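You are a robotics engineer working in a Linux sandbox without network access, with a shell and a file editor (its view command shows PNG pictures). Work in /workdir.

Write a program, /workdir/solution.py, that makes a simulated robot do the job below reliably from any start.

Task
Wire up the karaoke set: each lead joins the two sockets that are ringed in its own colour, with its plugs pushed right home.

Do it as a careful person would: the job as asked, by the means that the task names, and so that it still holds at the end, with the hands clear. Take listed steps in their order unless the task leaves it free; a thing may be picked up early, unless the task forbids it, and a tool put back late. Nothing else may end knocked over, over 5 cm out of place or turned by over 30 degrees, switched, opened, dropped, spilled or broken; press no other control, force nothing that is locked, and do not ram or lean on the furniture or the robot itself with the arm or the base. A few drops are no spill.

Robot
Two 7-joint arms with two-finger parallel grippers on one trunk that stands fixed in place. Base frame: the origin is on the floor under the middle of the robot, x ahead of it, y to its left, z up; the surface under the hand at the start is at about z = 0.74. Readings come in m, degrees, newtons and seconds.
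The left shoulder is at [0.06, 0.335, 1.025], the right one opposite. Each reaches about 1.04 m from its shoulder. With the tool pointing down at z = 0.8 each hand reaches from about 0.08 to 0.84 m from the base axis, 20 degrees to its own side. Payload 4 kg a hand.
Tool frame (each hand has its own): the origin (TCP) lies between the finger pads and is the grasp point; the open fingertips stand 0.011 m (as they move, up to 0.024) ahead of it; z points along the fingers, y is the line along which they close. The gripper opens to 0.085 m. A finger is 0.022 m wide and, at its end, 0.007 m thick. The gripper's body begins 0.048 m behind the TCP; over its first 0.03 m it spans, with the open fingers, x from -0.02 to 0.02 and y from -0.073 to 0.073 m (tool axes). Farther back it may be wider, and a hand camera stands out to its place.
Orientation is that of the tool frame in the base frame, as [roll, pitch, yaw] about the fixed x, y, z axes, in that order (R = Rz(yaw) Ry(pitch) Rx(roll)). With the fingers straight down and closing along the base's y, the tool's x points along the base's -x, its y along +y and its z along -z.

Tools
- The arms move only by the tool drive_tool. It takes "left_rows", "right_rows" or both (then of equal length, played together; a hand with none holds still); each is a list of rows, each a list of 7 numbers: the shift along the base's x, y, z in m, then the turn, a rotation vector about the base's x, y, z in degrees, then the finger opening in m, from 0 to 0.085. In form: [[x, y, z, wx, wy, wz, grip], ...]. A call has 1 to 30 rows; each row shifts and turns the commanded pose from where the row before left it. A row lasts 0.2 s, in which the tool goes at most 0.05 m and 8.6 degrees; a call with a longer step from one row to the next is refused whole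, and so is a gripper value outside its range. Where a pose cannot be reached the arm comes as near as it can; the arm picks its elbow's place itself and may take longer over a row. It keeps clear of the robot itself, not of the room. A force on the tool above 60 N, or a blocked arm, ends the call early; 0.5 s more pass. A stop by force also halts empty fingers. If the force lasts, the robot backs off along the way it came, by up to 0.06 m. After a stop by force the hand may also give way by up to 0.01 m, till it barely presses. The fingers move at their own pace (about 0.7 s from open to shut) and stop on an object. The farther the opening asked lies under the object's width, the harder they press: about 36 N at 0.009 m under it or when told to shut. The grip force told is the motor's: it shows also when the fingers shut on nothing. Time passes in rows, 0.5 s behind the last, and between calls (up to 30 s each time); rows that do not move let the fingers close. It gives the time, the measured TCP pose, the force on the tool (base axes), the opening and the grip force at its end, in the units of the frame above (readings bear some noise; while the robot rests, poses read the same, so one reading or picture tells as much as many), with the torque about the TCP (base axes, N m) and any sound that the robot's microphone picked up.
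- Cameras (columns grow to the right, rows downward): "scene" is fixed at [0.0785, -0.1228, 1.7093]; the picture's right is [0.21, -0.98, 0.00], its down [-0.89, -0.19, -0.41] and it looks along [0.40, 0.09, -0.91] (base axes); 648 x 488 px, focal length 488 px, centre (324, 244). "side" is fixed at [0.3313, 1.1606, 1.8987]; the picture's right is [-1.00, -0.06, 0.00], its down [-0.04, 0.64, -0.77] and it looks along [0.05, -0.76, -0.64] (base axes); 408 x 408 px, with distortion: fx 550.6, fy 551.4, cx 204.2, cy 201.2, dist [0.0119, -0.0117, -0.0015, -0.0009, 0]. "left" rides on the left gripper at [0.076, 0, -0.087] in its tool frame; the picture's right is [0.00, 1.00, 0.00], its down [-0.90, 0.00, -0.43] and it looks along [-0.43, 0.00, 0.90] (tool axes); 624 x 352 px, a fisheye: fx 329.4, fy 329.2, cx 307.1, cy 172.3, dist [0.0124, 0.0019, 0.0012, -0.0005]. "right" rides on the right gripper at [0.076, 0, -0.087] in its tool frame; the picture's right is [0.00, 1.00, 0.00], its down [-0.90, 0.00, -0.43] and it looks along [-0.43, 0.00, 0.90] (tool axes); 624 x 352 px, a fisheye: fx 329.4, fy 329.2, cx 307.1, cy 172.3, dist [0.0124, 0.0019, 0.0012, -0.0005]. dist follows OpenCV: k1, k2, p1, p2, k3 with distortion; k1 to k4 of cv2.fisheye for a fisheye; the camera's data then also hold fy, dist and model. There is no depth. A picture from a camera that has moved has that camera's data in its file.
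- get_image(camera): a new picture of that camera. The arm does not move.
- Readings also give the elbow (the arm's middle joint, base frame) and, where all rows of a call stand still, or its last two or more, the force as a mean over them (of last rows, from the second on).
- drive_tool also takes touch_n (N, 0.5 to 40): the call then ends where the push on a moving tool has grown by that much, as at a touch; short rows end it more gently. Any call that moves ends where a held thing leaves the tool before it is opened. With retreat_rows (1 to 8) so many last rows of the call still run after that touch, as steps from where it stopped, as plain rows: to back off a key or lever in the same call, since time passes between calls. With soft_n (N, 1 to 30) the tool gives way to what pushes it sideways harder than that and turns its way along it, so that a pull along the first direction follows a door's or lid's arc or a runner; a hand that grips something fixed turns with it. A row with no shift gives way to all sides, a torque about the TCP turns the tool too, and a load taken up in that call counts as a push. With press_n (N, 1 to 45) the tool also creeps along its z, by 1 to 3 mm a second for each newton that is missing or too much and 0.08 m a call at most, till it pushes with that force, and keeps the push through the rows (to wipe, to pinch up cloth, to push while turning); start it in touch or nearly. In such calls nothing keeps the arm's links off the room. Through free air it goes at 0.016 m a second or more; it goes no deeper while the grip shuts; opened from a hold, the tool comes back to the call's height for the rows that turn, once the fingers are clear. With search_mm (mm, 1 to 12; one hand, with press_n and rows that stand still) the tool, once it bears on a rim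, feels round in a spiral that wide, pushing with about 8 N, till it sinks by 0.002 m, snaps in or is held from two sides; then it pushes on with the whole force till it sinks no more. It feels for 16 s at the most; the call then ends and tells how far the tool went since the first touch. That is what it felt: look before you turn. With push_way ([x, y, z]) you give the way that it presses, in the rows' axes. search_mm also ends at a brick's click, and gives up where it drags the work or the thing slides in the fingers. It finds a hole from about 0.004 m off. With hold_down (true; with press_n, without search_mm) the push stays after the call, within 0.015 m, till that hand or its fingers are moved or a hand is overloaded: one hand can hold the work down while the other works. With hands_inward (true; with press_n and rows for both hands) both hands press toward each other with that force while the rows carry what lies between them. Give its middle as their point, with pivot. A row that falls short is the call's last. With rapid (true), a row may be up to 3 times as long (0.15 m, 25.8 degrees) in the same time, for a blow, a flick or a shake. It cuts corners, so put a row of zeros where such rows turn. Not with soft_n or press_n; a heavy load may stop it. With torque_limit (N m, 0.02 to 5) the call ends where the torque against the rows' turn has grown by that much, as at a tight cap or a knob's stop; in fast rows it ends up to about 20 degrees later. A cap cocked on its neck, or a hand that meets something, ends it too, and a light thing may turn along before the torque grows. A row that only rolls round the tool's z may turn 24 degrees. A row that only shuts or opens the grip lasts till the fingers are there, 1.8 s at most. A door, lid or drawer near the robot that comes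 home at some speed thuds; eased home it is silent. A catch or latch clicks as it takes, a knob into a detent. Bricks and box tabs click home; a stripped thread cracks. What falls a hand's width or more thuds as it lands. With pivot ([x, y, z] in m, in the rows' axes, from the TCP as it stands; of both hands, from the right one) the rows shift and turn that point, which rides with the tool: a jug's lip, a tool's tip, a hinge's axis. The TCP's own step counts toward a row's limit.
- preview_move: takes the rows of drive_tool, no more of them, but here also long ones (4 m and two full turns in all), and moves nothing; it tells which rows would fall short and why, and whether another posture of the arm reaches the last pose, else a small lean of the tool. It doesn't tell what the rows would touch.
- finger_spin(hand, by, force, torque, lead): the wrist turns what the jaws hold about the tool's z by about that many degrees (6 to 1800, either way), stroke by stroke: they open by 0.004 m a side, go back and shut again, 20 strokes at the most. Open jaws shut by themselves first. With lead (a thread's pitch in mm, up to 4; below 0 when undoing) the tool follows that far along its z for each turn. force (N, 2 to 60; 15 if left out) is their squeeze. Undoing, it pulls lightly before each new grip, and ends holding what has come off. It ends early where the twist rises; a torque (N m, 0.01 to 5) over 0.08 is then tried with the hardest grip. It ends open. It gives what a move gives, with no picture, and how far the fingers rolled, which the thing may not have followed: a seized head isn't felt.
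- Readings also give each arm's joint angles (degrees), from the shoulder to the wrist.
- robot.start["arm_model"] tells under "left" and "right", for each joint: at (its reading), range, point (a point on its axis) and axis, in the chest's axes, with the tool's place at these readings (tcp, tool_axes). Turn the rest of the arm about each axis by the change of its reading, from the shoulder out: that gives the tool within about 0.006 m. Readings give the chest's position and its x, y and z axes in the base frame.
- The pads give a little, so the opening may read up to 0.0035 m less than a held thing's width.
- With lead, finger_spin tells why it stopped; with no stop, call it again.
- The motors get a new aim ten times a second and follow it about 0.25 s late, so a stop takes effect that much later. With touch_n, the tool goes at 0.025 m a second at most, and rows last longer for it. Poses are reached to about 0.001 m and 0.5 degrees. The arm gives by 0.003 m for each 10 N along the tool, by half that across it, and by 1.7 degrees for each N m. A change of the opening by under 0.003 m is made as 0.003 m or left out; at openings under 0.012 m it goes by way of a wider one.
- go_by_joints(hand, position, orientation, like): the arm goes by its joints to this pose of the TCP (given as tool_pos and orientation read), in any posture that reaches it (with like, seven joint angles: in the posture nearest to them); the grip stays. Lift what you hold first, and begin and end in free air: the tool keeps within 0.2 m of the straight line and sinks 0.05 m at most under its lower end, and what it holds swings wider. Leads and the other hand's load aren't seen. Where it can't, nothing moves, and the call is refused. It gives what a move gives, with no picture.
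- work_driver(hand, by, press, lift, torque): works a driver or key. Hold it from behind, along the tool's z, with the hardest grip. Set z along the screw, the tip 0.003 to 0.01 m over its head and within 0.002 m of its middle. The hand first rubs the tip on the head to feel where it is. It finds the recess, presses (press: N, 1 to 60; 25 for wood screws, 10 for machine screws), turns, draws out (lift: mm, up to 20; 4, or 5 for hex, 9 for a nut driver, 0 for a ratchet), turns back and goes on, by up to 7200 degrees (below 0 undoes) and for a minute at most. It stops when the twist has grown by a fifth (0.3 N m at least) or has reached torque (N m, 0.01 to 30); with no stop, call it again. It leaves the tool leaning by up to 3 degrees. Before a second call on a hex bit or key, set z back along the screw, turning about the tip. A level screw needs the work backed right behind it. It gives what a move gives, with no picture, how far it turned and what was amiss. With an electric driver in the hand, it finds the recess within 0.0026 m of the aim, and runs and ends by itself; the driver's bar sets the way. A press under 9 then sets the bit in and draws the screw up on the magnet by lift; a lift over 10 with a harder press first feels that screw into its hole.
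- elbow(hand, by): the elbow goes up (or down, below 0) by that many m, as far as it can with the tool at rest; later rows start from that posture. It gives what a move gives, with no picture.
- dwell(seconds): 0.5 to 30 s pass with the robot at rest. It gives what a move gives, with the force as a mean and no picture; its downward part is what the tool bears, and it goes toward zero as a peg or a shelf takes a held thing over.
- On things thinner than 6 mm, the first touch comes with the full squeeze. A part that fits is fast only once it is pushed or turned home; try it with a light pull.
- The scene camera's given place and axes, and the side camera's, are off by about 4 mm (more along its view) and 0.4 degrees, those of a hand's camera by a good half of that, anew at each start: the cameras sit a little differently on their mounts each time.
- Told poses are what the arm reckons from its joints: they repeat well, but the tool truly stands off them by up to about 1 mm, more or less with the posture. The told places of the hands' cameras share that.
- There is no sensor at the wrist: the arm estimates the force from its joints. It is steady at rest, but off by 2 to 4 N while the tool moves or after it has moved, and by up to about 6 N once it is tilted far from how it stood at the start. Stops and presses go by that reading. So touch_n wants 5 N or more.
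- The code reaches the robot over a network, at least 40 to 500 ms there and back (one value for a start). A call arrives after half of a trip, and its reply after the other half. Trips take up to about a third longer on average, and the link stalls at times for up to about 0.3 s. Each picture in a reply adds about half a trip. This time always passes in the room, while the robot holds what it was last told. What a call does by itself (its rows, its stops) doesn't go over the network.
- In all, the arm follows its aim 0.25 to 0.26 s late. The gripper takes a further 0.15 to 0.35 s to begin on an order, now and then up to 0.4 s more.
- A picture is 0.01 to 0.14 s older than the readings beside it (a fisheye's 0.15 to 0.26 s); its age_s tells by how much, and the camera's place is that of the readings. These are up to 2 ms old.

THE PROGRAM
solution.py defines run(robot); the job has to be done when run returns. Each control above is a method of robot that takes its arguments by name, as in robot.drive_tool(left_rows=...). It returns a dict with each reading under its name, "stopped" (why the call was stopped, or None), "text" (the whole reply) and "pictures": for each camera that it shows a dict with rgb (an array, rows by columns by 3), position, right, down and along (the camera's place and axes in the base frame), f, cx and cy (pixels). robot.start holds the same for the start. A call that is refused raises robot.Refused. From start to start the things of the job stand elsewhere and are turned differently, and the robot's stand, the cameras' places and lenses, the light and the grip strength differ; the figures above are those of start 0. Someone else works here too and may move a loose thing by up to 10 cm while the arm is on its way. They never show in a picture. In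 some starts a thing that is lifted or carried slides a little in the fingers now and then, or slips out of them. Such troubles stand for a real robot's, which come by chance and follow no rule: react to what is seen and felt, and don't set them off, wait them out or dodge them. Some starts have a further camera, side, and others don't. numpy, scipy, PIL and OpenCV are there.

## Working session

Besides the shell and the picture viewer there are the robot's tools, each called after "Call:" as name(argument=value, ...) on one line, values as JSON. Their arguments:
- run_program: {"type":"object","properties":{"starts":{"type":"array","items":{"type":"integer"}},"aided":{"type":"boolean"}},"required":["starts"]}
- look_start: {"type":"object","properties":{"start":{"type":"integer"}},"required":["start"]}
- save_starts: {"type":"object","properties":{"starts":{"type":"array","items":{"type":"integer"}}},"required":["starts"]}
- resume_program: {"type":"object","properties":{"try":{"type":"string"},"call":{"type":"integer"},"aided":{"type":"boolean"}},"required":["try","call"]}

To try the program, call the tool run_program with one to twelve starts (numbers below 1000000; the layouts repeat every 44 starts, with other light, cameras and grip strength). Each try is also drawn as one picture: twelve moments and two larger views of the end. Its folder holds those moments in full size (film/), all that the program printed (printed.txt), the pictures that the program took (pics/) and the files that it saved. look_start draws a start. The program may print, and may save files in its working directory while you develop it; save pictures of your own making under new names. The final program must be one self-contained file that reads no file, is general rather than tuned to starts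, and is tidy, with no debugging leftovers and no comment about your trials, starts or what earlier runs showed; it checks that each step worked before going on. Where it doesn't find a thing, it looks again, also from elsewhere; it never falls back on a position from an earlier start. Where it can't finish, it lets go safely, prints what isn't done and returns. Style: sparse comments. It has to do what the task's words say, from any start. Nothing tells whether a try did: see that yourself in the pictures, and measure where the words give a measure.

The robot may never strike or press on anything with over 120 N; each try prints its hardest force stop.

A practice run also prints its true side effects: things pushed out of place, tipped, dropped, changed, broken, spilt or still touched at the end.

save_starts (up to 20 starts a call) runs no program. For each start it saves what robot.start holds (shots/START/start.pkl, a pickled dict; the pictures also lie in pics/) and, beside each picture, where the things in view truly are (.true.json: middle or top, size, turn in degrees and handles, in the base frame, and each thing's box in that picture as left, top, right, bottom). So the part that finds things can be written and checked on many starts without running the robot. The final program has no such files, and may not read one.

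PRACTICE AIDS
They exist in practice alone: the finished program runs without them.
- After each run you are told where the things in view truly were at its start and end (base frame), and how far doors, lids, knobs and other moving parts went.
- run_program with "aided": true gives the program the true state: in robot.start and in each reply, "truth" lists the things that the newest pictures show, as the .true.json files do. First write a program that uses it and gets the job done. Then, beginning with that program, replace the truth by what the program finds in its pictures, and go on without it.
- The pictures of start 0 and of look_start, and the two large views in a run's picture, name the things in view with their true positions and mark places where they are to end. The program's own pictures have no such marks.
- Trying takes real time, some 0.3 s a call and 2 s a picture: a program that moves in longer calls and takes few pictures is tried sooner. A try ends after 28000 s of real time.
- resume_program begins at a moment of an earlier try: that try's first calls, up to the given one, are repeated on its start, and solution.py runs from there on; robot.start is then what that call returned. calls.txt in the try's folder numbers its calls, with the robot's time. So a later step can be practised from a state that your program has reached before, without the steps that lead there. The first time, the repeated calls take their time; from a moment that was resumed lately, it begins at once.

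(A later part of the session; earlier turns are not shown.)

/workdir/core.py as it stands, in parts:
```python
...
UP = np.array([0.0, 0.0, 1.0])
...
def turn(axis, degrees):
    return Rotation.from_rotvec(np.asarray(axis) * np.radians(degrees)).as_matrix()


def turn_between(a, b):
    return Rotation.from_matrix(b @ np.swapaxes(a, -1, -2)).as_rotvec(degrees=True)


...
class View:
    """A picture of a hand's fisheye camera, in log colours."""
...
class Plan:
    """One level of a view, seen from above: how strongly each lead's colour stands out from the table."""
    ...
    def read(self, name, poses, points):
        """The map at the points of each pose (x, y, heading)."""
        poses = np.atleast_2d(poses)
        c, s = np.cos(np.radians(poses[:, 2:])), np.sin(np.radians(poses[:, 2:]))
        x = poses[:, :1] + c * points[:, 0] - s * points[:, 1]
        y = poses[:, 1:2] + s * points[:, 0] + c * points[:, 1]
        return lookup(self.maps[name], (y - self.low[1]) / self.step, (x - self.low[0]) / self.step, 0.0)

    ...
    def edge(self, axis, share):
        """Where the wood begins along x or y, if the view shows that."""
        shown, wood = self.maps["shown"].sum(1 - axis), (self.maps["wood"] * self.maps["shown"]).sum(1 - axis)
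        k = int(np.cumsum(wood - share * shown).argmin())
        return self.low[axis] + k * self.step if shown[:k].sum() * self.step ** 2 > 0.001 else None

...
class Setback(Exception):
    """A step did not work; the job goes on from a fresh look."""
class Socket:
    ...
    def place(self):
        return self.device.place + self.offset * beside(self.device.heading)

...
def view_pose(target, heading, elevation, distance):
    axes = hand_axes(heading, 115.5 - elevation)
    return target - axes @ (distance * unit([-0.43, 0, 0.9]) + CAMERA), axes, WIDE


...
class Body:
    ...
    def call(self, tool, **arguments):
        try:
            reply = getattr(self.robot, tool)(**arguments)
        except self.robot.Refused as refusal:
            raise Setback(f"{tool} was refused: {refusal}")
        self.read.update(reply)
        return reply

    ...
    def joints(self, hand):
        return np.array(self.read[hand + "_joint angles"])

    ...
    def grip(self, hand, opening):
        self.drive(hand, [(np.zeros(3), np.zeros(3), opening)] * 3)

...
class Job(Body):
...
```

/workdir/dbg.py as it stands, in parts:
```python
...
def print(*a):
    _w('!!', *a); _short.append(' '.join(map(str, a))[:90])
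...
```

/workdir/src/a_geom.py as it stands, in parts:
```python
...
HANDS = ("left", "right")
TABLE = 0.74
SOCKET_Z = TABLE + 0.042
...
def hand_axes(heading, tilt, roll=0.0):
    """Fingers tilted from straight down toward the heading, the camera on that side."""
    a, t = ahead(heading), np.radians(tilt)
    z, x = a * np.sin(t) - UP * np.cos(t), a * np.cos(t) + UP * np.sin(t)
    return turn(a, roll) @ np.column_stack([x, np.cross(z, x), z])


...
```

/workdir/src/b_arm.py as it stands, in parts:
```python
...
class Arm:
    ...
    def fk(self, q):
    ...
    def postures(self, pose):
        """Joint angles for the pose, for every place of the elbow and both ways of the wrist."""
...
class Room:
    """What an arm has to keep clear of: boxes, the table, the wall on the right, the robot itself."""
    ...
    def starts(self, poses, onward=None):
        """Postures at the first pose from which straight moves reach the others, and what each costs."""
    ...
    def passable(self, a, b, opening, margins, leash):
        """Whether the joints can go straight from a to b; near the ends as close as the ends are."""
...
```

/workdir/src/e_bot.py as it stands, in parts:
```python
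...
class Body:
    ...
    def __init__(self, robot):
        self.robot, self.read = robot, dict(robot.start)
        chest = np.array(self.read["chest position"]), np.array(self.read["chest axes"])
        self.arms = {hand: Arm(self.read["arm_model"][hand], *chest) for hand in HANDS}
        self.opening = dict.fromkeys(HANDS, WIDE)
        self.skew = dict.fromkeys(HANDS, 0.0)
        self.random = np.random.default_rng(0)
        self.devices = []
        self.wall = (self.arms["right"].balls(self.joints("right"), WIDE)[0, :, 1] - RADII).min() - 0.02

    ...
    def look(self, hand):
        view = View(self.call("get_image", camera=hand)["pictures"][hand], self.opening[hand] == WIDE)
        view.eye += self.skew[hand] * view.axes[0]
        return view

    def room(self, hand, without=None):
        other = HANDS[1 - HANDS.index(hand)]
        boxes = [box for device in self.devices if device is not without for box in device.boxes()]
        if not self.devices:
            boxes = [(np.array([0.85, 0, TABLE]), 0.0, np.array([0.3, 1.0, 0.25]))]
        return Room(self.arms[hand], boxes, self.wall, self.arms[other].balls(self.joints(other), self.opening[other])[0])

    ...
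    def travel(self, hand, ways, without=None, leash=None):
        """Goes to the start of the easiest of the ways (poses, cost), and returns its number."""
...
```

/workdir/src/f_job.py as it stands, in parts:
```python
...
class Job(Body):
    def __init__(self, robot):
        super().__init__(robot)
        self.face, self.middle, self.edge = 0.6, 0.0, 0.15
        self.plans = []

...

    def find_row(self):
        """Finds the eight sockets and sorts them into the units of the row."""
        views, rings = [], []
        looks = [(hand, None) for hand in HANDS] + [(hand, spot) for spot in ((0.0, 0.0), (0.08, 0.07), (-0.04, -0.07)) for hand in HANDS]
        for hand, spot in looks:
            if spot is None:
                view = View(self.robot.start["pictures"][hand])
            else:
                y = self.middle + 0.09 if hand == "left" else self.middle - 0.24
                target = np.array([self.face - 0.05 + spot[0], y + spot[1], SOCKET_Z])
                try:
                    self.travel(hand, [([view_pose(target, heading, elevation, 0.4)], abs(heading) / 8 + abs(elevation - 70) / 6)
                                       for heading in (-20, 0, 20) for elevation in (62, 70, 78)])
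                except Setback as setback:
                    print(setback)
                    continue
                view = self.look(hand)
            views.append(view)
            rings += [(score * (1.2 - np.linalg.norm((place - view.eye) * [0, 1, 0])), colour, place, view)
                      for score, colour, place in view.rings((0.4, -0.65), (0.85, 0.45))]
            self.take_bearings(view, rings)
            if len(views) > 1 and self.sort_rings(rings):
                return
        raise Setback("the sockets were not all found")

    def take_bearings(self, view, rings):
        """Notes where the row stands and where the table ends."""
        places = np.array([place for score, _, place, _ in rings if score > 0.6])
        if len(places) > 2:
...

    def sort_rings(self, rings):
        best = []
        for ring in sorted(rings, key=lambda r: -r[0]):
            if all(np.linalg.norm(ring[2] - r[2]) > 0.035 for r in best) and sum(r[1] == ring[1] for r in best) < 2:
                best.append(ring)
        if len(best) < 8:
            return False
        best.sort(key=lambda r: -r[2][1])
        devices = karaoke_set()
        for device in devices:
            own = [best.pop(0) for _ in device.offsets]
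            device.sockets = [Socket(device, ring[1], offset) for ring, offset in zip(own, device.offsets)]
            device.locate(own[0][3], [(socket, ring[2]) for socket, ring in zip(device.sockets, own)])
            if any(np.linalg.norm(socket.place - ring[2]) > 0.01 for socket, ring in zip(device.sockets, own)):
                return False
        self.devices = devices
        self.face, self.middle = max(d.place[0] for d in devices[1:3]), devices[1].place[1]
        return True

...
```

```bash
        pic = dict(r['pictures'][h]); pic['rgb'] = cv2.imencode('.png', pic['rgb'])[1]
        _LOG.append((self.n, tag, h, pic, {a: b for a, b in self.read.items() if a not in ('pictures', 'arm_model', 'truth')}, r.get('truth')))
        _w(self.n, tag, 'PIC', len(_LOG) - 1, h)
    elif h in HANDS:
        L = self.read
        ex = [l for l in r['text'].split('\n') if l.split(':')[0] not in self.robot.start and 'allow a turn' not in l and 'so far' not in l and 'mean force' not in l]
        _w(self.n, tag, h[0], tool[:2], 't', L['clock'], L[h + '_tool_pos'], L[h + '_orientation'], 'F', L[h + '_ft_force'], 'g', L[h + '_grip_width'], L[h + '_grip_force'],
           ([round(x) for x in L[h + '_joint angles']], round(float(np.abs(self.joints(h) - k['like']).max()), 1)) if tool[:2] == 'go' else '', r['stopped'] or '', ex or '')
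    return r
Body.call = _c
def _d(v):
    if isinstance(v, Plug): return f'<{v.colour} {v.front[:2].round(4).tolist()} h{v.heading:.0f} s{v.score:.2f}>'
    if isinstance(v, Device): return f'<{v.name} {v.place[:2].round(4).tolist()} h{v.heading:.1f}>'
    if isinstance(v, Socket): return f'<{v.colour}@{v.device.name} {v.place[:2].round(4).tolist()}>'
    if isinstance(v, (list, tuple)): return '[' + ' '.join(_d(x) for x in v) + ']' if len(v) < 12 else '..'
    if isinstance(v, float): return f'{v:.4f}'
    return str(v) if isinstance(v, (str, int, bool, type(None))) else '_'
def _wrap(name):
    f = getattr(Job, name)
    def g(self, *a, **k):
        _ST.append(name); t = _tm.process_time(); _w('+', name, _d(a))
        try:
            r = f(self, *a, **k)
            _w('-', name, _d(r), _d([x for x in a if isinstance(x, (Device, Socket))]), f'cpu {_tm.process_time() - t:.1f}',
               (_d(self.devices), 'wall', round(self.wall, 3), 'edge', round(self.edge, 3)) if name == 'find_row' else '', self.skew if name == 'pick' else '')
            if name == 'push_from_behind': _short.append(f'behind {r}')
            return r
        finally: _ST.pop()
    setattr(Job, name, g)
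for _n in 'find_row sight survey back_up choose look_at pick push push_from_behind plug_in let_go move_aside check_seat'.split():
    if hasattr(Job, _n): _wrap(_n)
_run = run
def run(robot):
    try: _run(robot)
    except Exception: _w(_tb.format_exc()); _short.append('CRASH ' + _tb.format_exc()[-300:])
    _pk.dump(_LOG, open('log.pkl', 'wb'))
    _bi.print(' | '.join(_short)[:700], f'cpu {_tm.process_time():.0f}')
E
cat > mk.sh <<'E'
#!/bin/bash
cd /workdir; cat src/[a-f]_*.py > core.py
if [ "$1" = final ]; then cp core.py solution.py; else cat core.py dbg.py $1 > solution.py; fi
python -c "import ast;ast.parse(open('solution.py').read())"; wc -l core.py
E
chmod +x mk.sh; ./mk.sh
cat > st.py <<'E'
from core import *
import pickle,time,types
for s in range(30):
    S=pickle.load(open(f'shots/{s}/start.pkl','rb'))
    j=Job(types.SimpleNamespace(start=S))
    def tr(*a,**k): raise KeyError
    j.travel=tr;w0=j.wall
    try: j.find_row();print(s,[f'{d.place[0]:.3f},{d.place[1]:.3f},{d.heading:.1f}' for d in j.devices],round(j.wall-j.middle,3),round(j.edge-j.face,3))
    except KeyError: print(s,'needs more',round(j.face,3),round(j.wall,3),round(w0,3),round(j.edge,3))
L=pickle.load(open('runs/004_start0/log.pkl','rb'))
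print([(l[0],round(View(l[2],False).finger_offset()*1000,2)) for l in L if l[1]=='left'])
E
python st.py
```

```text
990 core.py
0 ['0.610,0.138,0.0', '0.610,-0.049,-0.6', '0.610,-0.244,-0.1', '0.610,-0.388,0.7'] -0.489 -0.46
1 ['0.543,0.196,3.8', '0.562,-0.003,0.2', '0.558,-0.196,-0.0', '0.559,-0.338,1.0'] -0.487 -0.412
2 ['0.533,0.172,34.4', '0.559,-0.003,-1.3', '0.557,-0.198,-0.1', '0.555,-0.342,-1.0'] -0.485 -0.409
3 ['0.579,0.192,7.1', '0.610,-0.001,0.0', '0.608,-0.194,-1.4', '0.608,-0.335,2.3'] -0.485 -0.46
4 ['0.583,0.142,1.3', '0.606,-0.051,-0.0', '0.590,-0.244,-0.6', '0.575,-0.386,-19.1'] -0.489 -0.456
5 needs more 0.71 -0.488 -0.485 0.402
6 needs more 0.611 -0.49 -0.457 0.298
7 needs more 0.662 -0.482 -0.475 0.15
8 needs more 0.706 -0.54 -0.53 0.4
9 needs more 0.658 -0.488 -0.487 0.348
10 needs more 0.708 -0.536 -0.518 0.402
11 needs more 0.658 -0.49 -0.497 0.15
12 needs more 0.659 -0.486 -0.502 0.352
13 ['0.600,0.146,0.5', '0.607,-0.052,-0.1', '0.600,-0.246,-0.0', '0.602,-0.394,-22.3'] -0.484 -0.457
14 needs more 0.61 -0.586 -0.616 0.15
15 needs more 0.658 -0.488 -0.506 0.15
16 needs more 0.712 -0.588 -0.494 0.402
17 ['0.647,0.199,5.6', '0.658,0.000,1.7', '0.660,-0.197,-0.3', '0.646,-0.334,0.1'] -0.488 -0.308
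18 needs more 0.708 -0.538 -0.423 0.398
19 needs more 0.654 -0.586 -0.575 0.35
20 ['0.660,0.188,0.8', '0.658,-0.003,2.1', '0.658,-0.197,-2.4', '0.648,-0.341,-6.7'] -0.483 -0.508
21 needs more 0.658 -0.588 -0.593 0.352
22 ['0.610,0.141,-0.0', '0.610,-0.049,0.0', '0.609,-0.246,-0.4', '0.587,-0.391,-6.2'] -0.491 -0.46
23 needs more 0.662 -0.494 -0.499 0.35
24 needs more 0.71 -0.538 -0.52 0.404
25 needs more 0.653 -0.486 -0.491 0.348
26 needs more 0.66 -0.488 -0.48 0.352
27 ['0.641,0.191,4.2', '0.659,0.001,-0.6', '0.657,-0.195,-0.7', '0.643,-0.336,0.7'] -0.487 -0.509
28 needs more 0.711 -0.492 -0.501 0.398
29 ['0.657,0.186,0.2', '0.659,-0.003,3.7', '0.644,-0.198,0.2', '0.617,-0.342,-17.0'] -0.491 -0.309
[('open', 1.25), ('shut', 0.99), ('up', 0.99), ('pre', 0.99), ('near', 0.99), ('in3', 0.99), ('in7', 0.99), ('in11', 0.99), ('rel', 0.99)]
```

```bash
cd /workdir; python - <<'E'
s=open('src/f_job.py').read()
a=s.index('    def find_row(');b=s.index('    def sort_rings(')
s=s[:a]+'''    def find_row(self):
        """Finds the eight sockets and sorts them into the units of the row."""
        for hand in HANDS:
            self.take_bearings(View(self.robot.start["pictures"][hand]))
        rings = []
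        for nudge in ((0.0, 0.0, 0.0), (0.06, 0.08, 0.0), (-0.04, -0.06, 0.0)):
            for hand in HANDS:
                y = max(self.wall + 0.55, -0.1) if hand == "left" else self.wall + 0.23
                target = np.array([self.face - 0.05, y, SOCKET_Z]) + nudge
                self.travel(hand, [([view_pose(target, heading, elevation, 0.38)], abs(heading) / 8 + abs(elevation - 66) / 6)
                                   for heading in (-20, 0, 20) for elevation in (60, 66, 74, 82)])
                view = self.look(hand)
                rings += [(score * (1.0 - abs(place[1] - view.eye[1])), colour, place, view) for score, colour, place in self.take_bearings(view)]
            if self.sort_rings(rings):
                return
        raise Setback("the sockets were not all found")

    def take_bearings(self, view):
        """Notes where the row stands and where the table ends, and returns the rings in view."""
        rings = view.rings((0.4, -0.65), (0.85, 0.45))
        clear = [place[0] for score, _, place in rings if score > 0.6]
        if len(clear) > 2:
            self.face = float(np.percentile(clear, 70))
        if view.eye[1] < 0:
            self.wall = Plan(view, (self.face - 0.28, -0.8), (self.face - 0.07, view.eye[1] + 0.1), TABLE, 0.002).edge(1, 0.3) or self.wall
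        return rings

'''+s[b:]
s=s.replace('''            view = self.look(hand)
            plan = Plan(view, (self.edge''','''            view = self.look(hand)
            if hand == "left":
                self.edge = Plan(view, (0.1, view.eye[1] - 0.25), (self.face - 0.07, view.eye[1] + 0.1), TABLE, 0.002).edge(0, 0.65) or self.edge
            plan = Plan(view, (self.edge''')
s=s.replace("self.face, self.middle, self.edge = 0.6, 0.0, 0.15\n","self.middle, self.edge = 0.0, 0.15\n")
open('src/f_job.py','w').write(s)
s=open('src/e_bot.py').read()
s=s.replace("        self.devices = []\n","        self.devices, self.face = [], 0.58\n")
s=s.replace("np.array([0.85, 0, TABLE]), 0.0, np.array([0.3, 1.0, 0.25])","np.array([self.face + 0.27, 0, TABLE]), 0.0, np.array([0.3, 1.0, 0.26])")
open('src/e_bot.py','w').write(s)
E
./mk.sh
```

```text
983 core.py
```

Call:
run_program(starts=[0], aided=true)

```text
start 0: the program ran to its end; ended at 232 s after 95 calls; force stops 0; side effects: none; picture: runs/011_start0/film.png
truly, at the start (base frame, m): yellow lead middle [0.471, 0.194, 0.743]; yellow plug middle [0.439, 0.057, 0.746], turned -2.0 degrees; yellow plug middle [0.494, 0.055, 0.746], turned -2.0 degrees; white lead middle [0.395, 0.034, 0.743]; white plug middle [0.367, -0.1, 0.746], turned -7.0 degrees; white plug middle [0.422, -0.107, 0.746], turned -7.0 degrees; red lead middle [0.442, -0.349, 0.743]; red plug middle [0.363, -0.234, 0.746], turned 23.0 degrees; red plug middle [0.413, -0.212, 0.746], turned 23.0 degrees; blue lead middle [0.56, -0.408, 0.743]; blue plug middle [0.515, -0.264, 0.747], turned 7.0 degrees; blue plug middle [0.57, -0.258, 0.747], turned 7.0 degrees; powered speaker middle [0.685, -0.245, 0.865], turned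 -90.0 degrees; small screen middle [0.685, 0.14, 0.853], turned -90.0 degrees; desk microphone middle [0.685, -0.388, 0.876], turned -90.0 degrees; disc player middle [0.685, -0.05, 0.777], turned -90.0 degrees
truly, at the end (base frame, m): yellow lead middle [0.474, 0.192, 0.751]; yellow plug middle [0.439, 0.06, 0.747], turned 5.0 degrees; yellow plug middle [0.595, 0.11, 0.782], turned 90.0 degrees; white lead middle [0.426, 0.025, 0.744]; white plug middle [0.367, -0.099, 0.747], turned -13.0 degrees; white plug middle [0.459, -0.124, 0.747], turned -5.0 degrees; red lead middle [0.442, -0.349, 0.743]; red plug middle [0.363, -0.234, 0.746], turned 23.0 degrees; red plug middle [0.413, -0.212, 0.746], turned 23.0 degrees; blue lead middle [0.56, -0.408, 0.743]; blue plug middle [0.515, -0.264, 0.747], turned 7.0 degrees; blue plug middle [0.57, -0.258, 0.747], turned 7.0 degrees; powered speaker middle [0.685, -0.245, 0.865], turned -90.0 degrees; small screen middle [0.686, 0.14, 0.853], turned -90.0 degrees; desk microphone middle [0.685, -0.388, 0.876], turned -90.0 degrees
go_by_joints was refused: it found no way there; nothing moved | go_by_joints was refused: it found no way there; nothing moved | go_by_joints was refused: it found no way there; nothing moved | go_by_joints was refused: it found no way there; nothing moved | Not done: the yellow socket of the player is still empty. | Not done: the white socket of the player is still empty. | Not done: the red socket of the player is still empty. | Not done: the white socket of the speaker is still empty. | Not done: the red socket of the speaker is still empty. | Not done: the blue socket of the speaker is still empty. | Not done: the blue socket of the microphone is still empty. cpu 11
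```

```bash
cd /workdir; head -75 runs/011_start0/log.txt | cut -c1-260
```

```text
+ find_row []
1 find_row l go t 15.0 [0.4224, 0.0118, 1.0151] [-179.5, -49.7, -0.5] F [-1.5, -2.3, -0.8] g 0.0853 0.1 ([67, 16, -2, 117, 69, 50, -117], 2.0)  
2 find_row PIC 0 left
3 find_row r go t 22.0 [0.4554, -0.3081, 1.0313] [-179.9, -41.4, -0.1] F [1.0, 1.5, -0.8] g 0.0853 0.0 ([119, 20, 136, 135, -54, 28, 55], 3.2)  
4 find_row PIC 1 right
- find_row None [] cpu 2.5 ('[<screen [0.6102, 0.1403] h-0.4> <player [0.6094, -0.0487] h-0.2> <speaker [0.6092, -0.2451] h-0.1> <microphone [0.6091, -0.3888] h0.6>]', 'wall', np.float64(-0.54), 'edge', 0.15) 
+ survey [_]
5 survey l go t 28.1 [0.4261, 0.1213, 1.1067] [-179.8, -13.5, 0.2] F [0.1, -1.2, -0.1] g 0.0853 0.0 ([36, 7, 1, 90, 8, 73, -37], 0.5)  
6 survey r go t 31.4 [0.4257, -0.2989, 1.1069] [-179.8, -13.5, -0.1] F [-0.3, -0.6, -1.1] g 0.0853 0.0 ([100, 16, 116, 101, -19, 74, 19], 2.1)  
7 survey PIC 2 left
8 survey PIC 3 right
- survey [<yellow [0.4376, 0.0452] h-92 s0.72> <yellow [0.4915, 0.0426] h-93 s0.68> <white [0.3624, -0.1133] h-99 s0.86> <white [0.4165, -0.1197] h-99 s0.78> <red [0.3542, -0.2215] h115 s0.80> <red [0.4051, -0.2] h115 s0.79> <blue [0.5133, -0.2615] h98 s0.80> 
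+ choose [<yellow [0.4915, 0.0426] h-93 s0.68>]
- choose [left 45 <yellow@screen [0.61, 0.1103]>] [] cpu 0.1  
+ pick [left <yellow [0.4915, 0.0426] h-93 s0.68> 45]
+ look_at [left <yellow [0.4915, 0.0426] h-93 s0.68> 45]
9 pick>look_at l go t 43.4 [0.4944, 0.0916, 0.846] [179.8, -45.0, -93.2] F [0.3, -0.9, 0.5] g 0.0853 0.0 ([0, 43, -3, 106, -60, 52, 138], 3.3)  
10 pick>look_at PIC 4 left
- look_at <yellow [0.4935, 0.04] h-93 s0.93> [] cpu 0.2  
11 pick l dr t 45.9 [0.4951, 0.0672, 0.7803] [179.9, -45.0, -93.3] F [0.1, -0.9, 0.0] g 0.0303 0.0   
12 pick l dr t 47.3 [0.4945, 0.0681, 0.7649] [-179.6, -44.9, -93.3] F [0.6, -0.2, 0.0] g 0.0303 0.1   
13 pick l dr t 49.1 [0.4948, 0.0679, 0.7649] [-179.7, -44.9, -93.3] F [0.9, -0.2, 0.2] g 0.0129 35.5   
14 pick PIC 5 left
15 pick l dr t 51.2 [0.4948, 0.0676, 0.8458] [-179.7, -44.9, -93.3] F [1.0, -1.0, -0.5] g 0.0129 36.5   
- pick _ [] cpu 0.2  {'left': 0.0010746812386156648, 'right': 0.0}
+ plug_in [left _ <yellow@screen [0.61, 0.1103]>]
16 plug_in l go t 53.9 [0.5229, 0.108, 0.8814] [-162.7, -29.2, -92.0] F [0.1, -1.2, -1.0] g 0.0129 35.8 ([-2, 30, -17, 116, -53, 20, 124], 1.1)  
17 plug_in l go t 61.3 [0.5271, 0.1103, 0.8408] [-179.9, -44.8, -0.5] F [-1.2, -1.5, 0.7] g 0.0129 35.6 ([35, 37, -8, 128, -57, -39, 22], 1.6)  
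18 plug_in l dr t 62.9 [0.5521, 0.1114, 0.7999] [-179.9, -44.8, -0.4] F [-0.5, -1.8, -0.9] g 0.0129 35.4   
19 plug_in PIC 6 left
20 plug_in l dr t 64.7 [0.562, 0.109, 0.8] [179.8, -45.1, -0.2] F [-1.3, -1.9, -0.4] g 0.0129 35.6   
+ push [left [_ _ 0.0000] _ 36]
21 plug_in>push l dr t 65.9 [0.5675, 0.1088, 0.8009] [179.9, -45.1, -0.3] F [-1.6, -2.2, 0.2] g 0.0129 35.9   
22 plug_in>push l dr t 67.1 [0.5709, 0.1096, 0.8004] [179.7, -44.6, -0.2] F [-1.1, -0.7, 0.0] g 0.0129 35.8   
23 plug_in>push l dr t 68.3 [0.5735, 0.1098, 0.8002] [-179.4, -45.0, -0.8] F [-1.0, -0.9, -1.1] g 0.0129 35.8   
24 plug_in>push l dr t 69.6 [0.5748, 0.1098, 0.8004] [-180.0, -45.0, -0.1] F [-4.1, 1.2, -0.1] g 0.0129 35.6   
25 plug_in>push l dr t 70.8 [0.5766, 0.109, 0.8003] [-179.9, -44.9, -0.2] F [-7.6, 0.8, 1.2] g 0.0129 35.8   
26 plug_in>push l dr t 72.0 [0.577, 0.109, 0.8005] [179.7, -44.5, -0.3] F [-9.6, 1.2, 1.5] g 0.0129 35.5   
27 plug_in>push l dr t 73.3 [0.5782, 0.1089, 0.8002] [-179.9, -44.3, -0.5] F [-13.6, 1.0, 2.4] g 0.0129 35.7   
28 plug_in>push l dr t 74.5 [0.579, 0.1092, 0.799] [-179.8, -44.9, -0.7] F [-16.9, 0.9, 2.0] g 0.0129 35.6   
29 plug_in>push l dr t 75.7 [0.5793, 0.1093, 0.7988] [-179.7, -44.5, -0.7] F [-20.8, 1.8, 2.0] g 0.0129 35.6   
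30 plug_in>push l dr t 76.9 [0.5804, 0.1087, 0.7986] [179.8, -44.5, -0.1] F [-21.4, 0.9, 0.2] g 0.0129 35.3   
31 plug_in>push l dr t 78.2 [0.5823, 0.109, 0.7989] [179.9, -44.6, -0.4] F [-23.2, 1.2, -1.6] g 0.0129 36.1   
32 plug_in>push l dr t 79.4 [0.5859, 0.1095, 0.8004] [-179.6, -45.2, -0.4] F [-20.3, 1.1, -4.3] g 0.0129 35.9   ['heard: snap']
33 plug_in>push l dr t 80.6 [0.5858, 0.1094, 0.8007] [-179.4, -45.2, -0.7] F [-6.1, -0.1, -2.4] g 0.0129 36.0   
- push True [] cpu 0.0  
34 plug_in l dr t 82.8 [0.5858, 0.1095, 0.8007] [-179.4, -45.2, -0.7] F [-1.8, -1.7, -0.6] g 0.0303 0.0   
35 plug_in l dr t 84.8 [0.5579, 0.1095, 0.8619] [-179.4, -45.2, -0.7] F [-1.7, -1.2, -0.5] g 0.0303 0.1   
36 plug_in l dr t 87.2 [0.5584, 0.1094, 0.862] [-180.0, -45.3, -0.3] F [-0.7, -1.7, -0.2] g 0.0853 0.0   
37 plug_in PIC 7 left
- plug_in None [<yellow@screen [0.6088, 0.109]>] cpu 0.2  
+ survey [_]
38 survey l go t 94.0 [0.4261, 0.1212, 1.1073] [179.9, -13.7, 0.1] F [1.0, -1.2, -0.5] g 0.0853 0.1 ([88, 9, 63, 91, -2, 72, -26], 4.7)  
39 survey PIC 8 left
40 survey PIC 9 right
- survey [<yellow [0.4388, 0.0469] h-87 s0.76> <white [0.3625, -0.1142] h-99 s0.87> <white [0.4163, -0.1206] h-99 s0.80> <red [0.354, -0.2216] h115 s0.80> <red [0.4048, -0.2] h115 s0.77> <blue [0.5685, -0.2556] h97 s0.80> <blue [0.5132, -0.2615] h98 s0.80>] []
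+ choose [<white [0.4163, -0.1206] h-99 s0.80>]
- choose [left 45 <white@player [0.6094, -0.0487]>] [] cpu 0.1  
+ pick [left <white [0.4163, -0.1206] h-99 s0.80> 45]
+ look_at [left <white [0.4163, -0.1206] h-99 s0.80> 45]
41 pick>look_at l go t 105.3 [0.4238, -0.072, 0.8466] [179.7, -45.1, -98.9] F [0.5, -1.2, -0.3] g 0.0853 0.2 ([30, 42, 7, 108, -78, 50, 138], 1.7)  
42 pick>look_at PIC 10 left
- look_at <white [0.4186, -0.122] h-98 s0.83> [] cpu 0.2  
43 pick l dr t 107.9 [0.4226, -0.0946, 0.779] [-179.7, -45.0, -98.1] F [1.5, -1.0, 1.0] g 0.0296 0.0   
44 pick l dr t 109.5 [0.4231, -0.0948, 0.7658] [-179.7, -45.0, -98.1] F [-0.4, -0.3, 1.0] g 0.0296 0.0   
45 pick l dr t 111.3 [0.423, -0.0947, 0.766] [-179.7, -45.0, -98.1] F [-0.5, -0.3, 1.4] g 0.0129 36.2   
46 pick PIC 11 left
47 pick l dr t 113.3 [0.4217, -0.095, 0.8469] [-179.7, -44.9, -98.1] F [1.1, -2.1, -1.3] g 0.0129 35.5   
- pick _ [] cpu 0.2  {'left': 0.0010746812386156648, 'right': 0.0}
+ plug_in [left _ <white@player [0.6094, -0.0487]>]
48 plug_in l go t 115.2 [0.4571, -0.0439, 0.8858] [-177.0, -40.4, -79.7] F [0.2, -0.2, -0.9] g 0.0129 36.3 ([29, 31, 3, 116, -85, 30, 127], 1.0)  
!! go_by_joints was refused: it found no way there; nothing moved
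+ let_go []
49 let_go l dr t 117.5 [0.4574, -0.0441, 0.8861] [-177.0, -40.5, -79.8] F [0.3, -0.2, -0.8] g 0.0303 0.1   ['heard: thud']
- let_go None [] cpu 0.0  
```

```bash
cd /workdir; grep -n -B3 '!!' runs/011_start0/log.txt | cut -c1-220 | sed -n 5,22p; sed -n 46,52p runs/011_start0/calls.txt | cut -c1-300
cat > e4.py <<'E'
def run(robot):
    S=dict(robot.start); S['arm_model']=_pk.load(open('/workdir/shots/0/start.pkl','rb'))['arm_model'] if 'arm_model' not in S else S['arm_model']
    import types
    j=Job(robot);arm=j.arms['left'];q0=j.joints('left');p0=j.pose('left')
    pose=(np.array([0.5265,-0.0487,0.8404]),hand_axes(0,45),0)
    Q=arm.postures(pose);_bi.print(q0)
    room=Room(arm,[],-1,np.full((21,3),5.))
    for q in Q[::2]:
        s=np.linspace(0,1,30)[:,None];p,r=arm.fk(q0+s*(q-q0))[:2]
        dev=np.linalg.norm(p-(p[0]+s*(p[-1]-p[0])),axis=1).max();sink=min(p[0,2],p[-1,2])-p[:,2].min()
        if sink>0.06 or dev>0.2: _bi.print(q.round(),'skip');continue
        try:
            j.call('go_by_joints',hand='left',position=pose[0].tolist(),orientation=[180,-45,0],like=q.tolist());res=j.joints('left').round()
            j.call('go_by_joints',hand='left',position=p0[0].tolist(),orientation=Rotation.from_matrix(p0[1]).as_euler('xyz',degrees=True).tolist(),like=q0.tolist())
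        except Setback as e: res=str(e)[25:]
        _bi.print(q.round(),round(dev,3),round(sink,3),res)
E
./mk.sh e4.py
```

```text
--
94-61 pick l dr t 144.4 [0.4673, -0.0839, 0.8449] [180.0, -44.9, -90.2] F [0.8, -1.9, -0.8] g 0.0129 36.0   
95-- pick _ [] cpu 0.1  {'left': 0.0010746812386156648, 'right': 0.0}
96-+ plug_in [left _ <white@player [0.6094, -0.0487]>]
97:!! go_by_joints was refused: it found no way there; nothing moved
--
119-74 pick l dr t 181.1 [0.4647, -0.0944, 0.8456] [179.9, -45.0, -90.8] F [0.5, -0.9, -0.5] g 0.0129 35.7   
120-- pick _ [] cpu 0.2  {'left': 0.0010746812386156648, 'right': 0.0}
121-+ plug_in [left _ <white@player [0.6094, -0.0487]>]
122:!! go_by_joints was refused: it found no way there; nothing moved
--
144-87 pick l dr t 216.0 [0.4608, -0.1065, 0.8454] [-179.7, -45.1, -90.9] F [-0.4, -1.5, -1.1] g 0.0129 35.7   
145-- pick _ [] cpu 0.2  {'left': 0.0010746812386156648, 'right': 0.0}
146-+ plug_in [left _ <white@player [0.6094, -0.0487]>]
147:!! go_by_joints was refused: it found no way there; nothing moved
--
151-89  l go t 228.0 [0.4258, 0.1215, 1.107] [179.8, -13.7, 0.3] F [0.2, -0.4, 0.2] g 0.0303 0.0 ([37, 6, 2, 90, 8, 72, -37], 1.7)  
152-90  l dr t 230.2 [0.4256, 0.1211, 1.107] [-180.0, -13.7, 0.1] F [0.4, -2.0, -0.3] g 0.0853 0.1   
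46 111.5 s get_image
47 113.3 s drive_tool
48 115.2 s go_by_joints
49 117.5 s drive_tool
50 122.8 s go_by_joints
51 125.2 s drive_tool
52 128.7 s go_by_joints
983 core.py
```

Call:
resume_program(try="011_start0", call=48, aided=true)

```text
start 0: the program ran to its end; ended at 133 s after 11 calls; force stops 0; side effects: white lead b is still touched; picture: runs/012_start0/film.png
truly, at the start (base frame, m): yellow lead middle [0.471, 0.194, 0.743]; yellow plug middle [0.439, 0.057, 0.746], turned -2.0 degrees; yellow plug middle [0.494, 0.055, 0.746], turned -2.0 degrees; white lead middle [0.395, 0.034, 0.743]; white plug middle [0.367, -0.1, 0.746], turned -7.0 degrees; white plug middle [0.422, -0.107, 0.746], turned -7.0 degrees; red lead middle [0.442, -0.349, 0.743]; red plug middle [0.363, -0.234, 0.746], turned 23.0 degrees; red plug middle [0.413, -0.212, 0.746], turned 23.0 degrees; blue lead middle [0.56, -0.408, 0.743]; blue plug middle [0.515, -0.264, 0.747], turned 7.0 degrees; blue plug middle [0.57, -0.258, 0.747], turned 7.0 degrees; powered speaker middle [0.685, -0.245, 0.865], turned -90.0 degrees; small screen middle [0.685, 0.14, 0.853], turned -90.0 degrees; desk microphone middle [0.685, -0.388, 0.876], turned -90.0 degrees; disc player middle [0.685, -0.05, 0.777], turned -90.0 degrees
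truly, at the end (base frame, m): yellow lead middle [0.474, 0.193, 0.751]; yellow plug middle [0.439, 0.061, 0.747], turned 4.0 degrees; yellow plug middle [0.595, 0.11, 0.782], turned 90.0 degrees; white lead middle [0.401, 0.049, 0.778]; white plug middle [0.365, -0.101, 0.747], turned -8.0 degrees; white plug middle [0.46, -0.054, 0.865], turned 13.0 degrees; red lead middle [0.442, -0.349, 0.743]; red plug middle [0.363, -0.234, 0.746], turned 23.0 degrees; red plug middle [0.413, -0.212, 0.746], turned 23.0 degrees; blue lead middle [0.56, -0.408, 0.743]; blue plug middle [0.515, -0.264, 0.747], turned 7.0 degrees; blue plug middle [0.57, -0.258, 0.747], turned 7.0 degrees; disc player middle [0.685, -0.05, 0.777], turned -90.0 degrees; powered speaker middle [0.685, -0.245, 0.865], turned -90.0 degrees; small screen middle [0.686, 0.14, 0.853], turned -90.0 degrees; desk microphone middle [0.685, -0.388, 0.876], turned -90.0 degrees
[ 29.4  31.2   2.9 115.9 -85.1  30.4 127.3]
[  16.   88.  -92.  104.  129.  112. -112.] skip
[  17.   80.  -83.  104.  121.  103. -118.] skip
[  18.   72.  -73.  104.  115.   93. -122.] skip
[  21.   65.  -63.  104.  110.   84. -126.] skip
[  25.   58.  -52.  104.  105.   73. -129.] skip
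[  32.   52.  -40.  104.  100.   63. -132.] skip
[  40.   47.  -25.  105.   95.   52. -133.] skip
[  51.   44.   -8.  105.   90.   41. -134.] skip
[  63.   44.    9.  106.   83.   31. -132.] 0.164 0.059  it found no way there; nothing moved
[  74.   46.   26.  106.   73.   20. -127.] 0.144 0.059  it found no way there; nothing moved
[  83.   50.   41.  106.   48.   10. -107.] skip
[ 90.  55.  53. 107. -19.   8. -44.] skip
[ 95.  61.  64. 107. -63.  15.  -4.] skip
[ 98.  69.  75. 107. -78.  25.   7.] skip
[100.  77.  85. 107. -86.  37.   9.] skip
[101.  85.  94. 107. -91.  48.   9.] skip
[  16.   84.  -87.  104.  -55. -108.   65.] skip
[ 17.  76. -78. 104. -62. -98.  60.] skip
[ 19.  68. -69. 104. -68. -89.  55.] skip
[ 23.  61. -58. 104. -73. -79.  52.] 0.074 0.051  it found no way there; nothing moved
[ 28.  55. -46. 104. -78. -68.  49.] 0.059 0.037  it found no way there; nothing moved
[ 36.  49. -32. 105. -83. -58.  48.] 0.047 0.024  it found no way there; nothing moved
[ 46.  45. -17. 105. -87. -47.  46.] 0.04 0.017  it found no way there; nothing moved
[ 57.  44.   0. 105. -93. -36.  47.] 0.037 0.014  it found no way there; nothing moved
[  69.   44.   18.  106. -101.  -25.   49.] 0.039 0.017  it found no way there; nothing moved
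[  79.   48.   34.  106. -116.  -15.   60.] 0.046 0.023  it found no way there; nothing moved
[  87.   52.   48.  107. -160.   -8.   99.] 0.059 0.021 [  85.   51.   45.  106. -147.   -9.   88.]
[ 92.  58.  59. 107. 133. -10. 163.] skip
[  99.   73.   80.  107.   98.  -31. -172.] skip
[ 100.   81.   89.  107.   92.  -42. -171.] skip
```

```bash
cd /workdir; cat > e4.py <<'E'
def run(robot):
    j=Job(robot);arm=j.arms['left'];q0=j.joints('left')
    def go(q):
        p,R=(v[0] for v in arm.fk(q)[:2])
        try:
            j.call('go_by_joints',hand='left',position=p.tolist(),orientation=Rotation.from_matrix(R).as_euler('xyz',degrees=True).tolist(),like=q.tolist());return j.joints('left').round().tolist()
        except Setback as e: return str(e)[25:50]
    g=np.array([57,44,0,105,-93,-36,47.])
    for s in (1,.8,.6,.4,.2):
        r=go(q0+s*(g-q0));_bi.print(s,r)
        if isinstance(r,list):go(q0)
    for s in (.2,.4,.6,.8,1):
        _bi.print('walk',s,go(q0+s*(g-q0)))
    _bi.print('back',go(q0))
    j.grip('left',0.03)
    _bi.print('empty',go(g))
E
./mk.sh e4.py
```

```text
983 core.py
```

Call:
resume_program(try="011_start0", call=48)

```text
start 0: the program ran to its end; ended at 138 s after 15 calls; force stops 0; side effects: none; picture: runs/013_start0/film.png
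truly, at the start (base frame, m): yellow lead middle [0.471, 0.194, 0.743]; yellow plug middle [0.439, 0.057, 0.746], turned -2.0 degrees; yellow plug middle [0.494, 0.055, 0.746], turned -2.0 degrees; white lead middle [0.395, 0.034, 0.743]; white plug middle [0.367, -0.1, 0.746], turned -7.0 degrees; white plug middle [0.422, -0.107, 0.746], turned -7.0 degrees; red lead middle [0.442, -0.349, 0.743]; red plug middle [0.363, -0.234, 0.746], turned 23.0 degrees; red plug middle [0.413, -0.212, 0.746], turned 23.0 degrees; blue lead middle [0.56, -0.408, 0.743]; blue plug middle [0.515, -0.264, 0.747], turned 7.0 degrees; blue plug middle [0.57, -0.258, 0.747], turned 7.0 degrees; powered speaker middle [0.685, -0.245, 0.865], turned -90.0 degrees; small screen middle [0.685, 0.14, 0.853], turned -90.0 degrees; desk microphone middle [0.685, -0.388, 0.876], turned -90.0 degrees; disc player middle [0.685, -0.05, 0.777], turned -90.0 degrees
truly, at the end (base frame, m): yellow lead middle [0.474, 0.193, 0.751]; yellow plug middle [0.439, 0.061, 0.747], turned 4.0 degrees; yellow plug middle [0.595, 0.109, 0.782], turned 90.0 degrees; white lead middle [0.405, 0.041, 0.747]; white plug middle [0.366, -0.103, 0.747], turned -6.0 degrees; white plug middle [0.528, -0.063, 0.747], turned 40.0 degrees; red lead middle [0.442, -0.349, 0.743]; red plug middle [0.363, -0.234, 0.746], turned 23.0 degrees; red plug middle [0.413, -0.212, 0.746], turned 23.0 degrees; blue lead middle [0.56, -0.408, 0.743]; blue plug middle [0.515, -0.264, 0.747], turned 7.0 degrees; blue plug middle [0.57, -0.258, 0.747], turned 7.0 degrees; disc player middle [0.685, -0.05, 0.777], turned -90.0 degrees; powered speaker middle [0.685, -0.245, 0.865], turned -90.0 degrees; small screen middle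 [0.686, 0.14, 0.853], turned -90.0 degrees; desk microphone middle [0.685, -0.388, 0.876], turned -90.0 degrees
1  it found no way there; n
0.8  it found no way there; n
0.6  it found no way there; n
0.4 [39.0, 36.0, 0.0, 112.0, -89.0, 3.0, 96.0]
0.2 [35.0, 34.0, 3.0, 114.0, -88.0, 17.0, 112.0]
walk 0.2 [34.0, 34.0, 2.0, 114.0, -86.0, 17.0, 111.0]
walk 0.4 [39.0, 36.0, -0.0, 111.0, -87.0, 3.0, 95.0]
walk 0.6 [46.0, 39.0, 1.0, 109.0, -93.0, -10.0, 82.0]
walk 0.8 [51.0, 41.0, 0.0, 107.0, -92.0, -23.0, 63.0]
walk 1 [57.0, 44.0, -0.0, 105.0, -93.0, -36.0, 47.0]
back  it found no way there; n
empty [57.0, 44.0, -0.0, 105.0, -93.0, -36.0, 47.0]
```

```bash
cd /workdir; cat > st.py <<'E'
from core import *
import pickle,types
j=Job(types.SimpleNamespace(start=pickle.load(open('shots/0/start.pkl','rb'))));arm=j.arms['left']
q0=np.array([29.4,31.2,2.9,115.9,-85.1,30.4,127.3]);g=np.array([57,44,0,105,-93,-36,47.])
C=[('ok A',[-2,30,-17,116,-53,20,124],[35,37,-8,128,-57,-39,22]),('ok B',q0,[85,51,45,106,-147,-9,88]),('ok .4',q0,q0+.4*(g-q0)),('no .6',q0,q0+.6*(g-q0)),('no .8',q0,q0+.8*(g-q0)),('no 1',q0,g),('no D',q0,[79,48,34,106,-116,-15,60]),('no',q0,[69,44,18,106,-101,-25,49]),('no',q0,[36,49,-32,105,-83,-58,48])]
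for n,a,b in C:
    a,b=np.array(a,float),np.array(b,float);s=np.linspace(0,1,30)[:,None];p,r=arm.fk(a+s*(b-a))[:2]
    up=r[:,2,:];ang=lambda u,v:np.degrees(np.arccos(np.clip((u*v).sum(-1),-1,1)))
    w=turn_between(r[0],r[-1]);sl=np.array([turn(w,k)@r[0] for k in s[:,0]])
    print(n,'from start %.0f from end %.0f ends %.0f'%(ang(up,up[0]).max(),ang(up,up[-1]).max(),ang(up[0],up[-1])),'min of both %.0f'%np.minimum(ang(up,up[0]),ang(up,up[-1])).max(),'slerp dev %.0f'%np.linalg.norm(turn_between(sl,r),axis=1).max(),'ztilt',ang(r[:,:,2],-UP)[[0,-1]].round(),ang(r[:,:,2],-UP).min().round(),ang(r[:,:,2],-UP).max().round(),'turn %.0f'%np.linalg.norm(w))
E
python st.py
```

```text
ok A from start 21 from end 21 ends 21 min of both 10 slerp dev 12 ztilt [33. 45.] 29.0 45.0 turn 83
ok B from start 6 from end 11 ends 5 min of both 6 slerp dev 9 ztilt [41. 45.] 35.0 45.0 turn 78
ok .4 from start 8 from end 8 ends 8 min of both 4 slerp dev 2 ztilt [41. 32.] 32.0 41.0 turn 32
no .6 from start 8 from end 7 ends 7 min of both 4 slerp dev 4 ztilt [41. 33.] 32.0 41.0 turn 48
no .8 from start 8 from end 6 ends 3 min of both 6 slerp dev 7 ztilt [41. 38.] 32.0 41.0 turn 63
no 1 from start 8 from end 13 ends 5 min of both 8 slerp dev 11 ztilt [41. 45.] 32.0 45.0 turn 77
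no D from start 8 from end 13 ends 5 min of both 8 slerp dev 11 ztilt [41. 45.] 32.0 45.0 turn 78
no from start 8 from end 13 ends 5 min of both 8 slerp dev 11 ztilt [41. 45.] 32.0 45.0 turn 78
no from start 10 from end 14 ends 5 min of both 10 slerp dev 12 ztilt [41. 45.] 31.0 45.0 turn 78
```

```bash
cd /workdir; cat > e4.py <<'E'
def run(robot):
    j=Job(robot);arm=j.arms['left'];q0=j.joints('left');R=[]
    def go(q):
        p,r=(v[0] for v in arm.fk(q)[:2]);a=j.joints('left');t=j.read['clock']
        try:
            j.call('go_by_joints',hand='left',position=p.tolist(),orientation=Rotation.from_matrix(r).as_euler('xyz',degrees=True).tolist(),like=q.tolist());res=j.joints('left')
        except Setback as e: res=None
        R.append((a,q,res,j.read['clock']-t));return res
    g=np.array([57,44,0,105,-93,-36,47.])
    j.grip('left',0.03)
    _bi.print('empty',go(g))
    rng=np.random.default_rng(1);j.face=0.65;n=0
    while n<110:
        pose=(np.array([rng.uniform(.35,.55),rng.uniform(-.08,.3),rng.uniform(.86,.98)]),hand_axes(rng.uniform(-120,40),rng.uniform(15,50)),0.03)
        room=j.room('left');Q,c=room.starts([pose])
        if not len(Q):continue
        q=Q[rng.integers(len(Q))]
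        if abs(q[2])<70 and room.passable(j.joints('left'),q,0.03,(.025,.025,.03),None): go(q);n+=1
    _pk.dump(R,open('go.pkl','wb'));_bi.print(sum(r[2] is None for r in R),len(R))
E
./mk.sh e4.py
```

```text
983 core.py
```

Call:
resume_program(try="011_start0", call=48)

```text
start 0: the program ran to its end; ended at 738 s after 112 calls; force stops 0; side effects: none; picture: runs/014_start0/film.png
truly, at the start (base frame, m): yellow lead middle [0.471, 0.194, 0.743]; yellow plug middle [0.439, 0.057, 0.746], turned -2.0 degrees; yellow plug middle [0.494, 0.055, 0.746], turned -2.0 degrees; white lead middle [0.395, 0.034, 0.743]; white plug middle [0.367, -0.1, 0.746], turned -7.0 degrees; white plug middle [0.422, -0.107, 0.746], turned -7.0 degrees; red lead middle [0.442, -0.349, 0.743]; red plug middle [0.363, -0.234, 0.746], turned 23.0 degrees; red plug middle [0.413, -0.212, 0.746], turned 23.0 degrees; blue lead middle [0.56, -0.408, 0.743]; blue plug middle [0.515, -0.264, 0.747], turned 7.0 degrees; blue plug middle [0.57, -0.258, 0.747], turned 7.0 degrees; powered speaker middle [0.685, -0.245, 0.865], turned -90.0 degrees; small screen middle [0.685, 0.14, 0.853], turned -90.0 degrees; desk microphone middle [0.685, -0.388, 0.876], turned -90.0 degrees; disc player middle [0.685, -0.05, 0.777], turned -90.0 degrees
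truly, at the end (base frame, m): yellow lead middle [0.474, 0.192, 0.751]; yellow plug middle [0.439, 0.06, 0.747], turned 4.0 degrees; yellow plug middle [0.595, 0.11, 0.782], turned 90.0 degrees; white lead middle [0.415, 0.043, 0.744]; white plug middle [0.367, -0.099, 0.747], turned -13.0 degrees; white plug middle [0.469, -0.087, 0.747], turned -3.0 degrees; red lead middle [0.442, -0.349, 0.743]; red plug middle [0.363, -0.234, 0.746], turned 23.0 degrees; red plug middle [0.413, -0.212, 0.746], turned 23.0 degrees; blue lead middle [0.56, -0.408, 0.743]; blue plug middle [0.515, -0.264, 0.747], turned 7.0 degrees; blue plug middle [0.57, -0.258, 0.747], turned 7.0 degrees; small screen middle [0.686, 0.14, 0.853], turned -90.0 degrees; disc player middle [0.685, -0.05, 0.777], turned -90.0 degrees; powered speaker middle [0.685, -0.245, 0.865], turned -90.0 degrees; desk microphone middle [0.685, -0.388, 0.876], turned -90.0 degrees
empty [ 57.3  43.9   0.5 105.1 -93.  -35.5  47. ]
0 111
```

```bash
cd /workdir; sed -i "s/    j.grip('left',0.03)/    j.opening['left']=0/; s/_bi.print('empty',go(g))/pass/; s/n<110/n<220/; s/rng.uniform(-.08,.3),rng.uniform(.86,.98)/rng.uniform(-.08,.2),rng.uniform(.84,.92)/" e4.py; sed -i "s/_bi.print(sum(r\[2\] is None for r in R),len(R))/_bi.print(sum(r[2] is None for r in R),len(R),j.width('left'))/" e4.py; ./mk.sh e4.py
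```

```text
983 core.py
```

Call:
resume_program(try="011_start0", call=48)

```text
start 0: the program ran to its end; ended at 853 s after 220 calls; force stops 0; side effects: none; picture: runs/015_start0/film.png
truly, at the start (base frame, m): yellow lead middle [0.471, 0.194, 0.743]; yellow plug middle [0.439, 0.057, 0.746], turned -2.0 degrees; yellow plug middle [0.494, 0.055, 0.746], turned -2.0 degrees; white lead middle [0.395, 0.034, 0.743]; white plug middle [0.367, -0.1, 0.746], turned -7.0 degrees; white plug middle [0.422, -0.107, 0.746], turned -7.0 degrees; red lead middle [0.442, -0.349, 0.743]; red plug middle [0.363, -0.234, 0.746], turned 23.0 degrees; red plug middle [0.413, -0.212, 0.746], turned 23.0 degrees; blue lead middle [0.56, -0.408, 0.743]; blue plug middle [0.515, -0.264, 0.747], turned 7.0 degrees; blue plug middle [0.57, -0.258, 0.747], turned 7.0 degrees; powered speaker middle [0.685, -0.245, 0.865], turned -90.0 degrees; small screen middle [0.685, 0.14, 0.853], turned -90.0 degrees; desk microphone middle [0.685, -0.388, 0.876], turned -90.0 degrees; disc player middle [0.685, -0.05, 0.777], turned -90.0 degrees
truly, at the end (base frame, m): yellow lead middle [0.473, 0.19, 0.75]; yellow plug middle [0.436, 0.055, 0.747], turned 2.0 degrees; yellow plug middle [0.596, 0.11, 0.782], turned 89.0 degrees; white lead middle [0.382, 0.104, 0.747]; white plug middle [0.382, -0.06, 0.747], turned -177.0 degrees; white plug middle [0.364, 0.03, 0.747], turned -135.0 degrees; red lead middle [0.442, -0.349, 0.743]; red plug middle [0.363, -0.234, 0.746], turned 23.0 degrees; red plug middle [0.413, -0.212, 0.746], turned 23.0 degrees; blue lead middle [0.56, -0.408, 0.743]; blue plug middle [0.515, -0.264, 0.747], turned 7.0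 degrees; blue plug middle [0.57, -0.258, 0.747], turned 7.0 degrees; disc player middle [0.685, -0.05, 0.777], turned -90.0 degrees; small screen middle [0.686, 0.14, 0.853], turned -90.0 degrees; powered speaker middle [0.685, -0.245, 0.865], turned -90.0 degrees; desk microphone middle [0.685, -0.388, 0.876], turned -90.0 degrees
75 220 0.0
```

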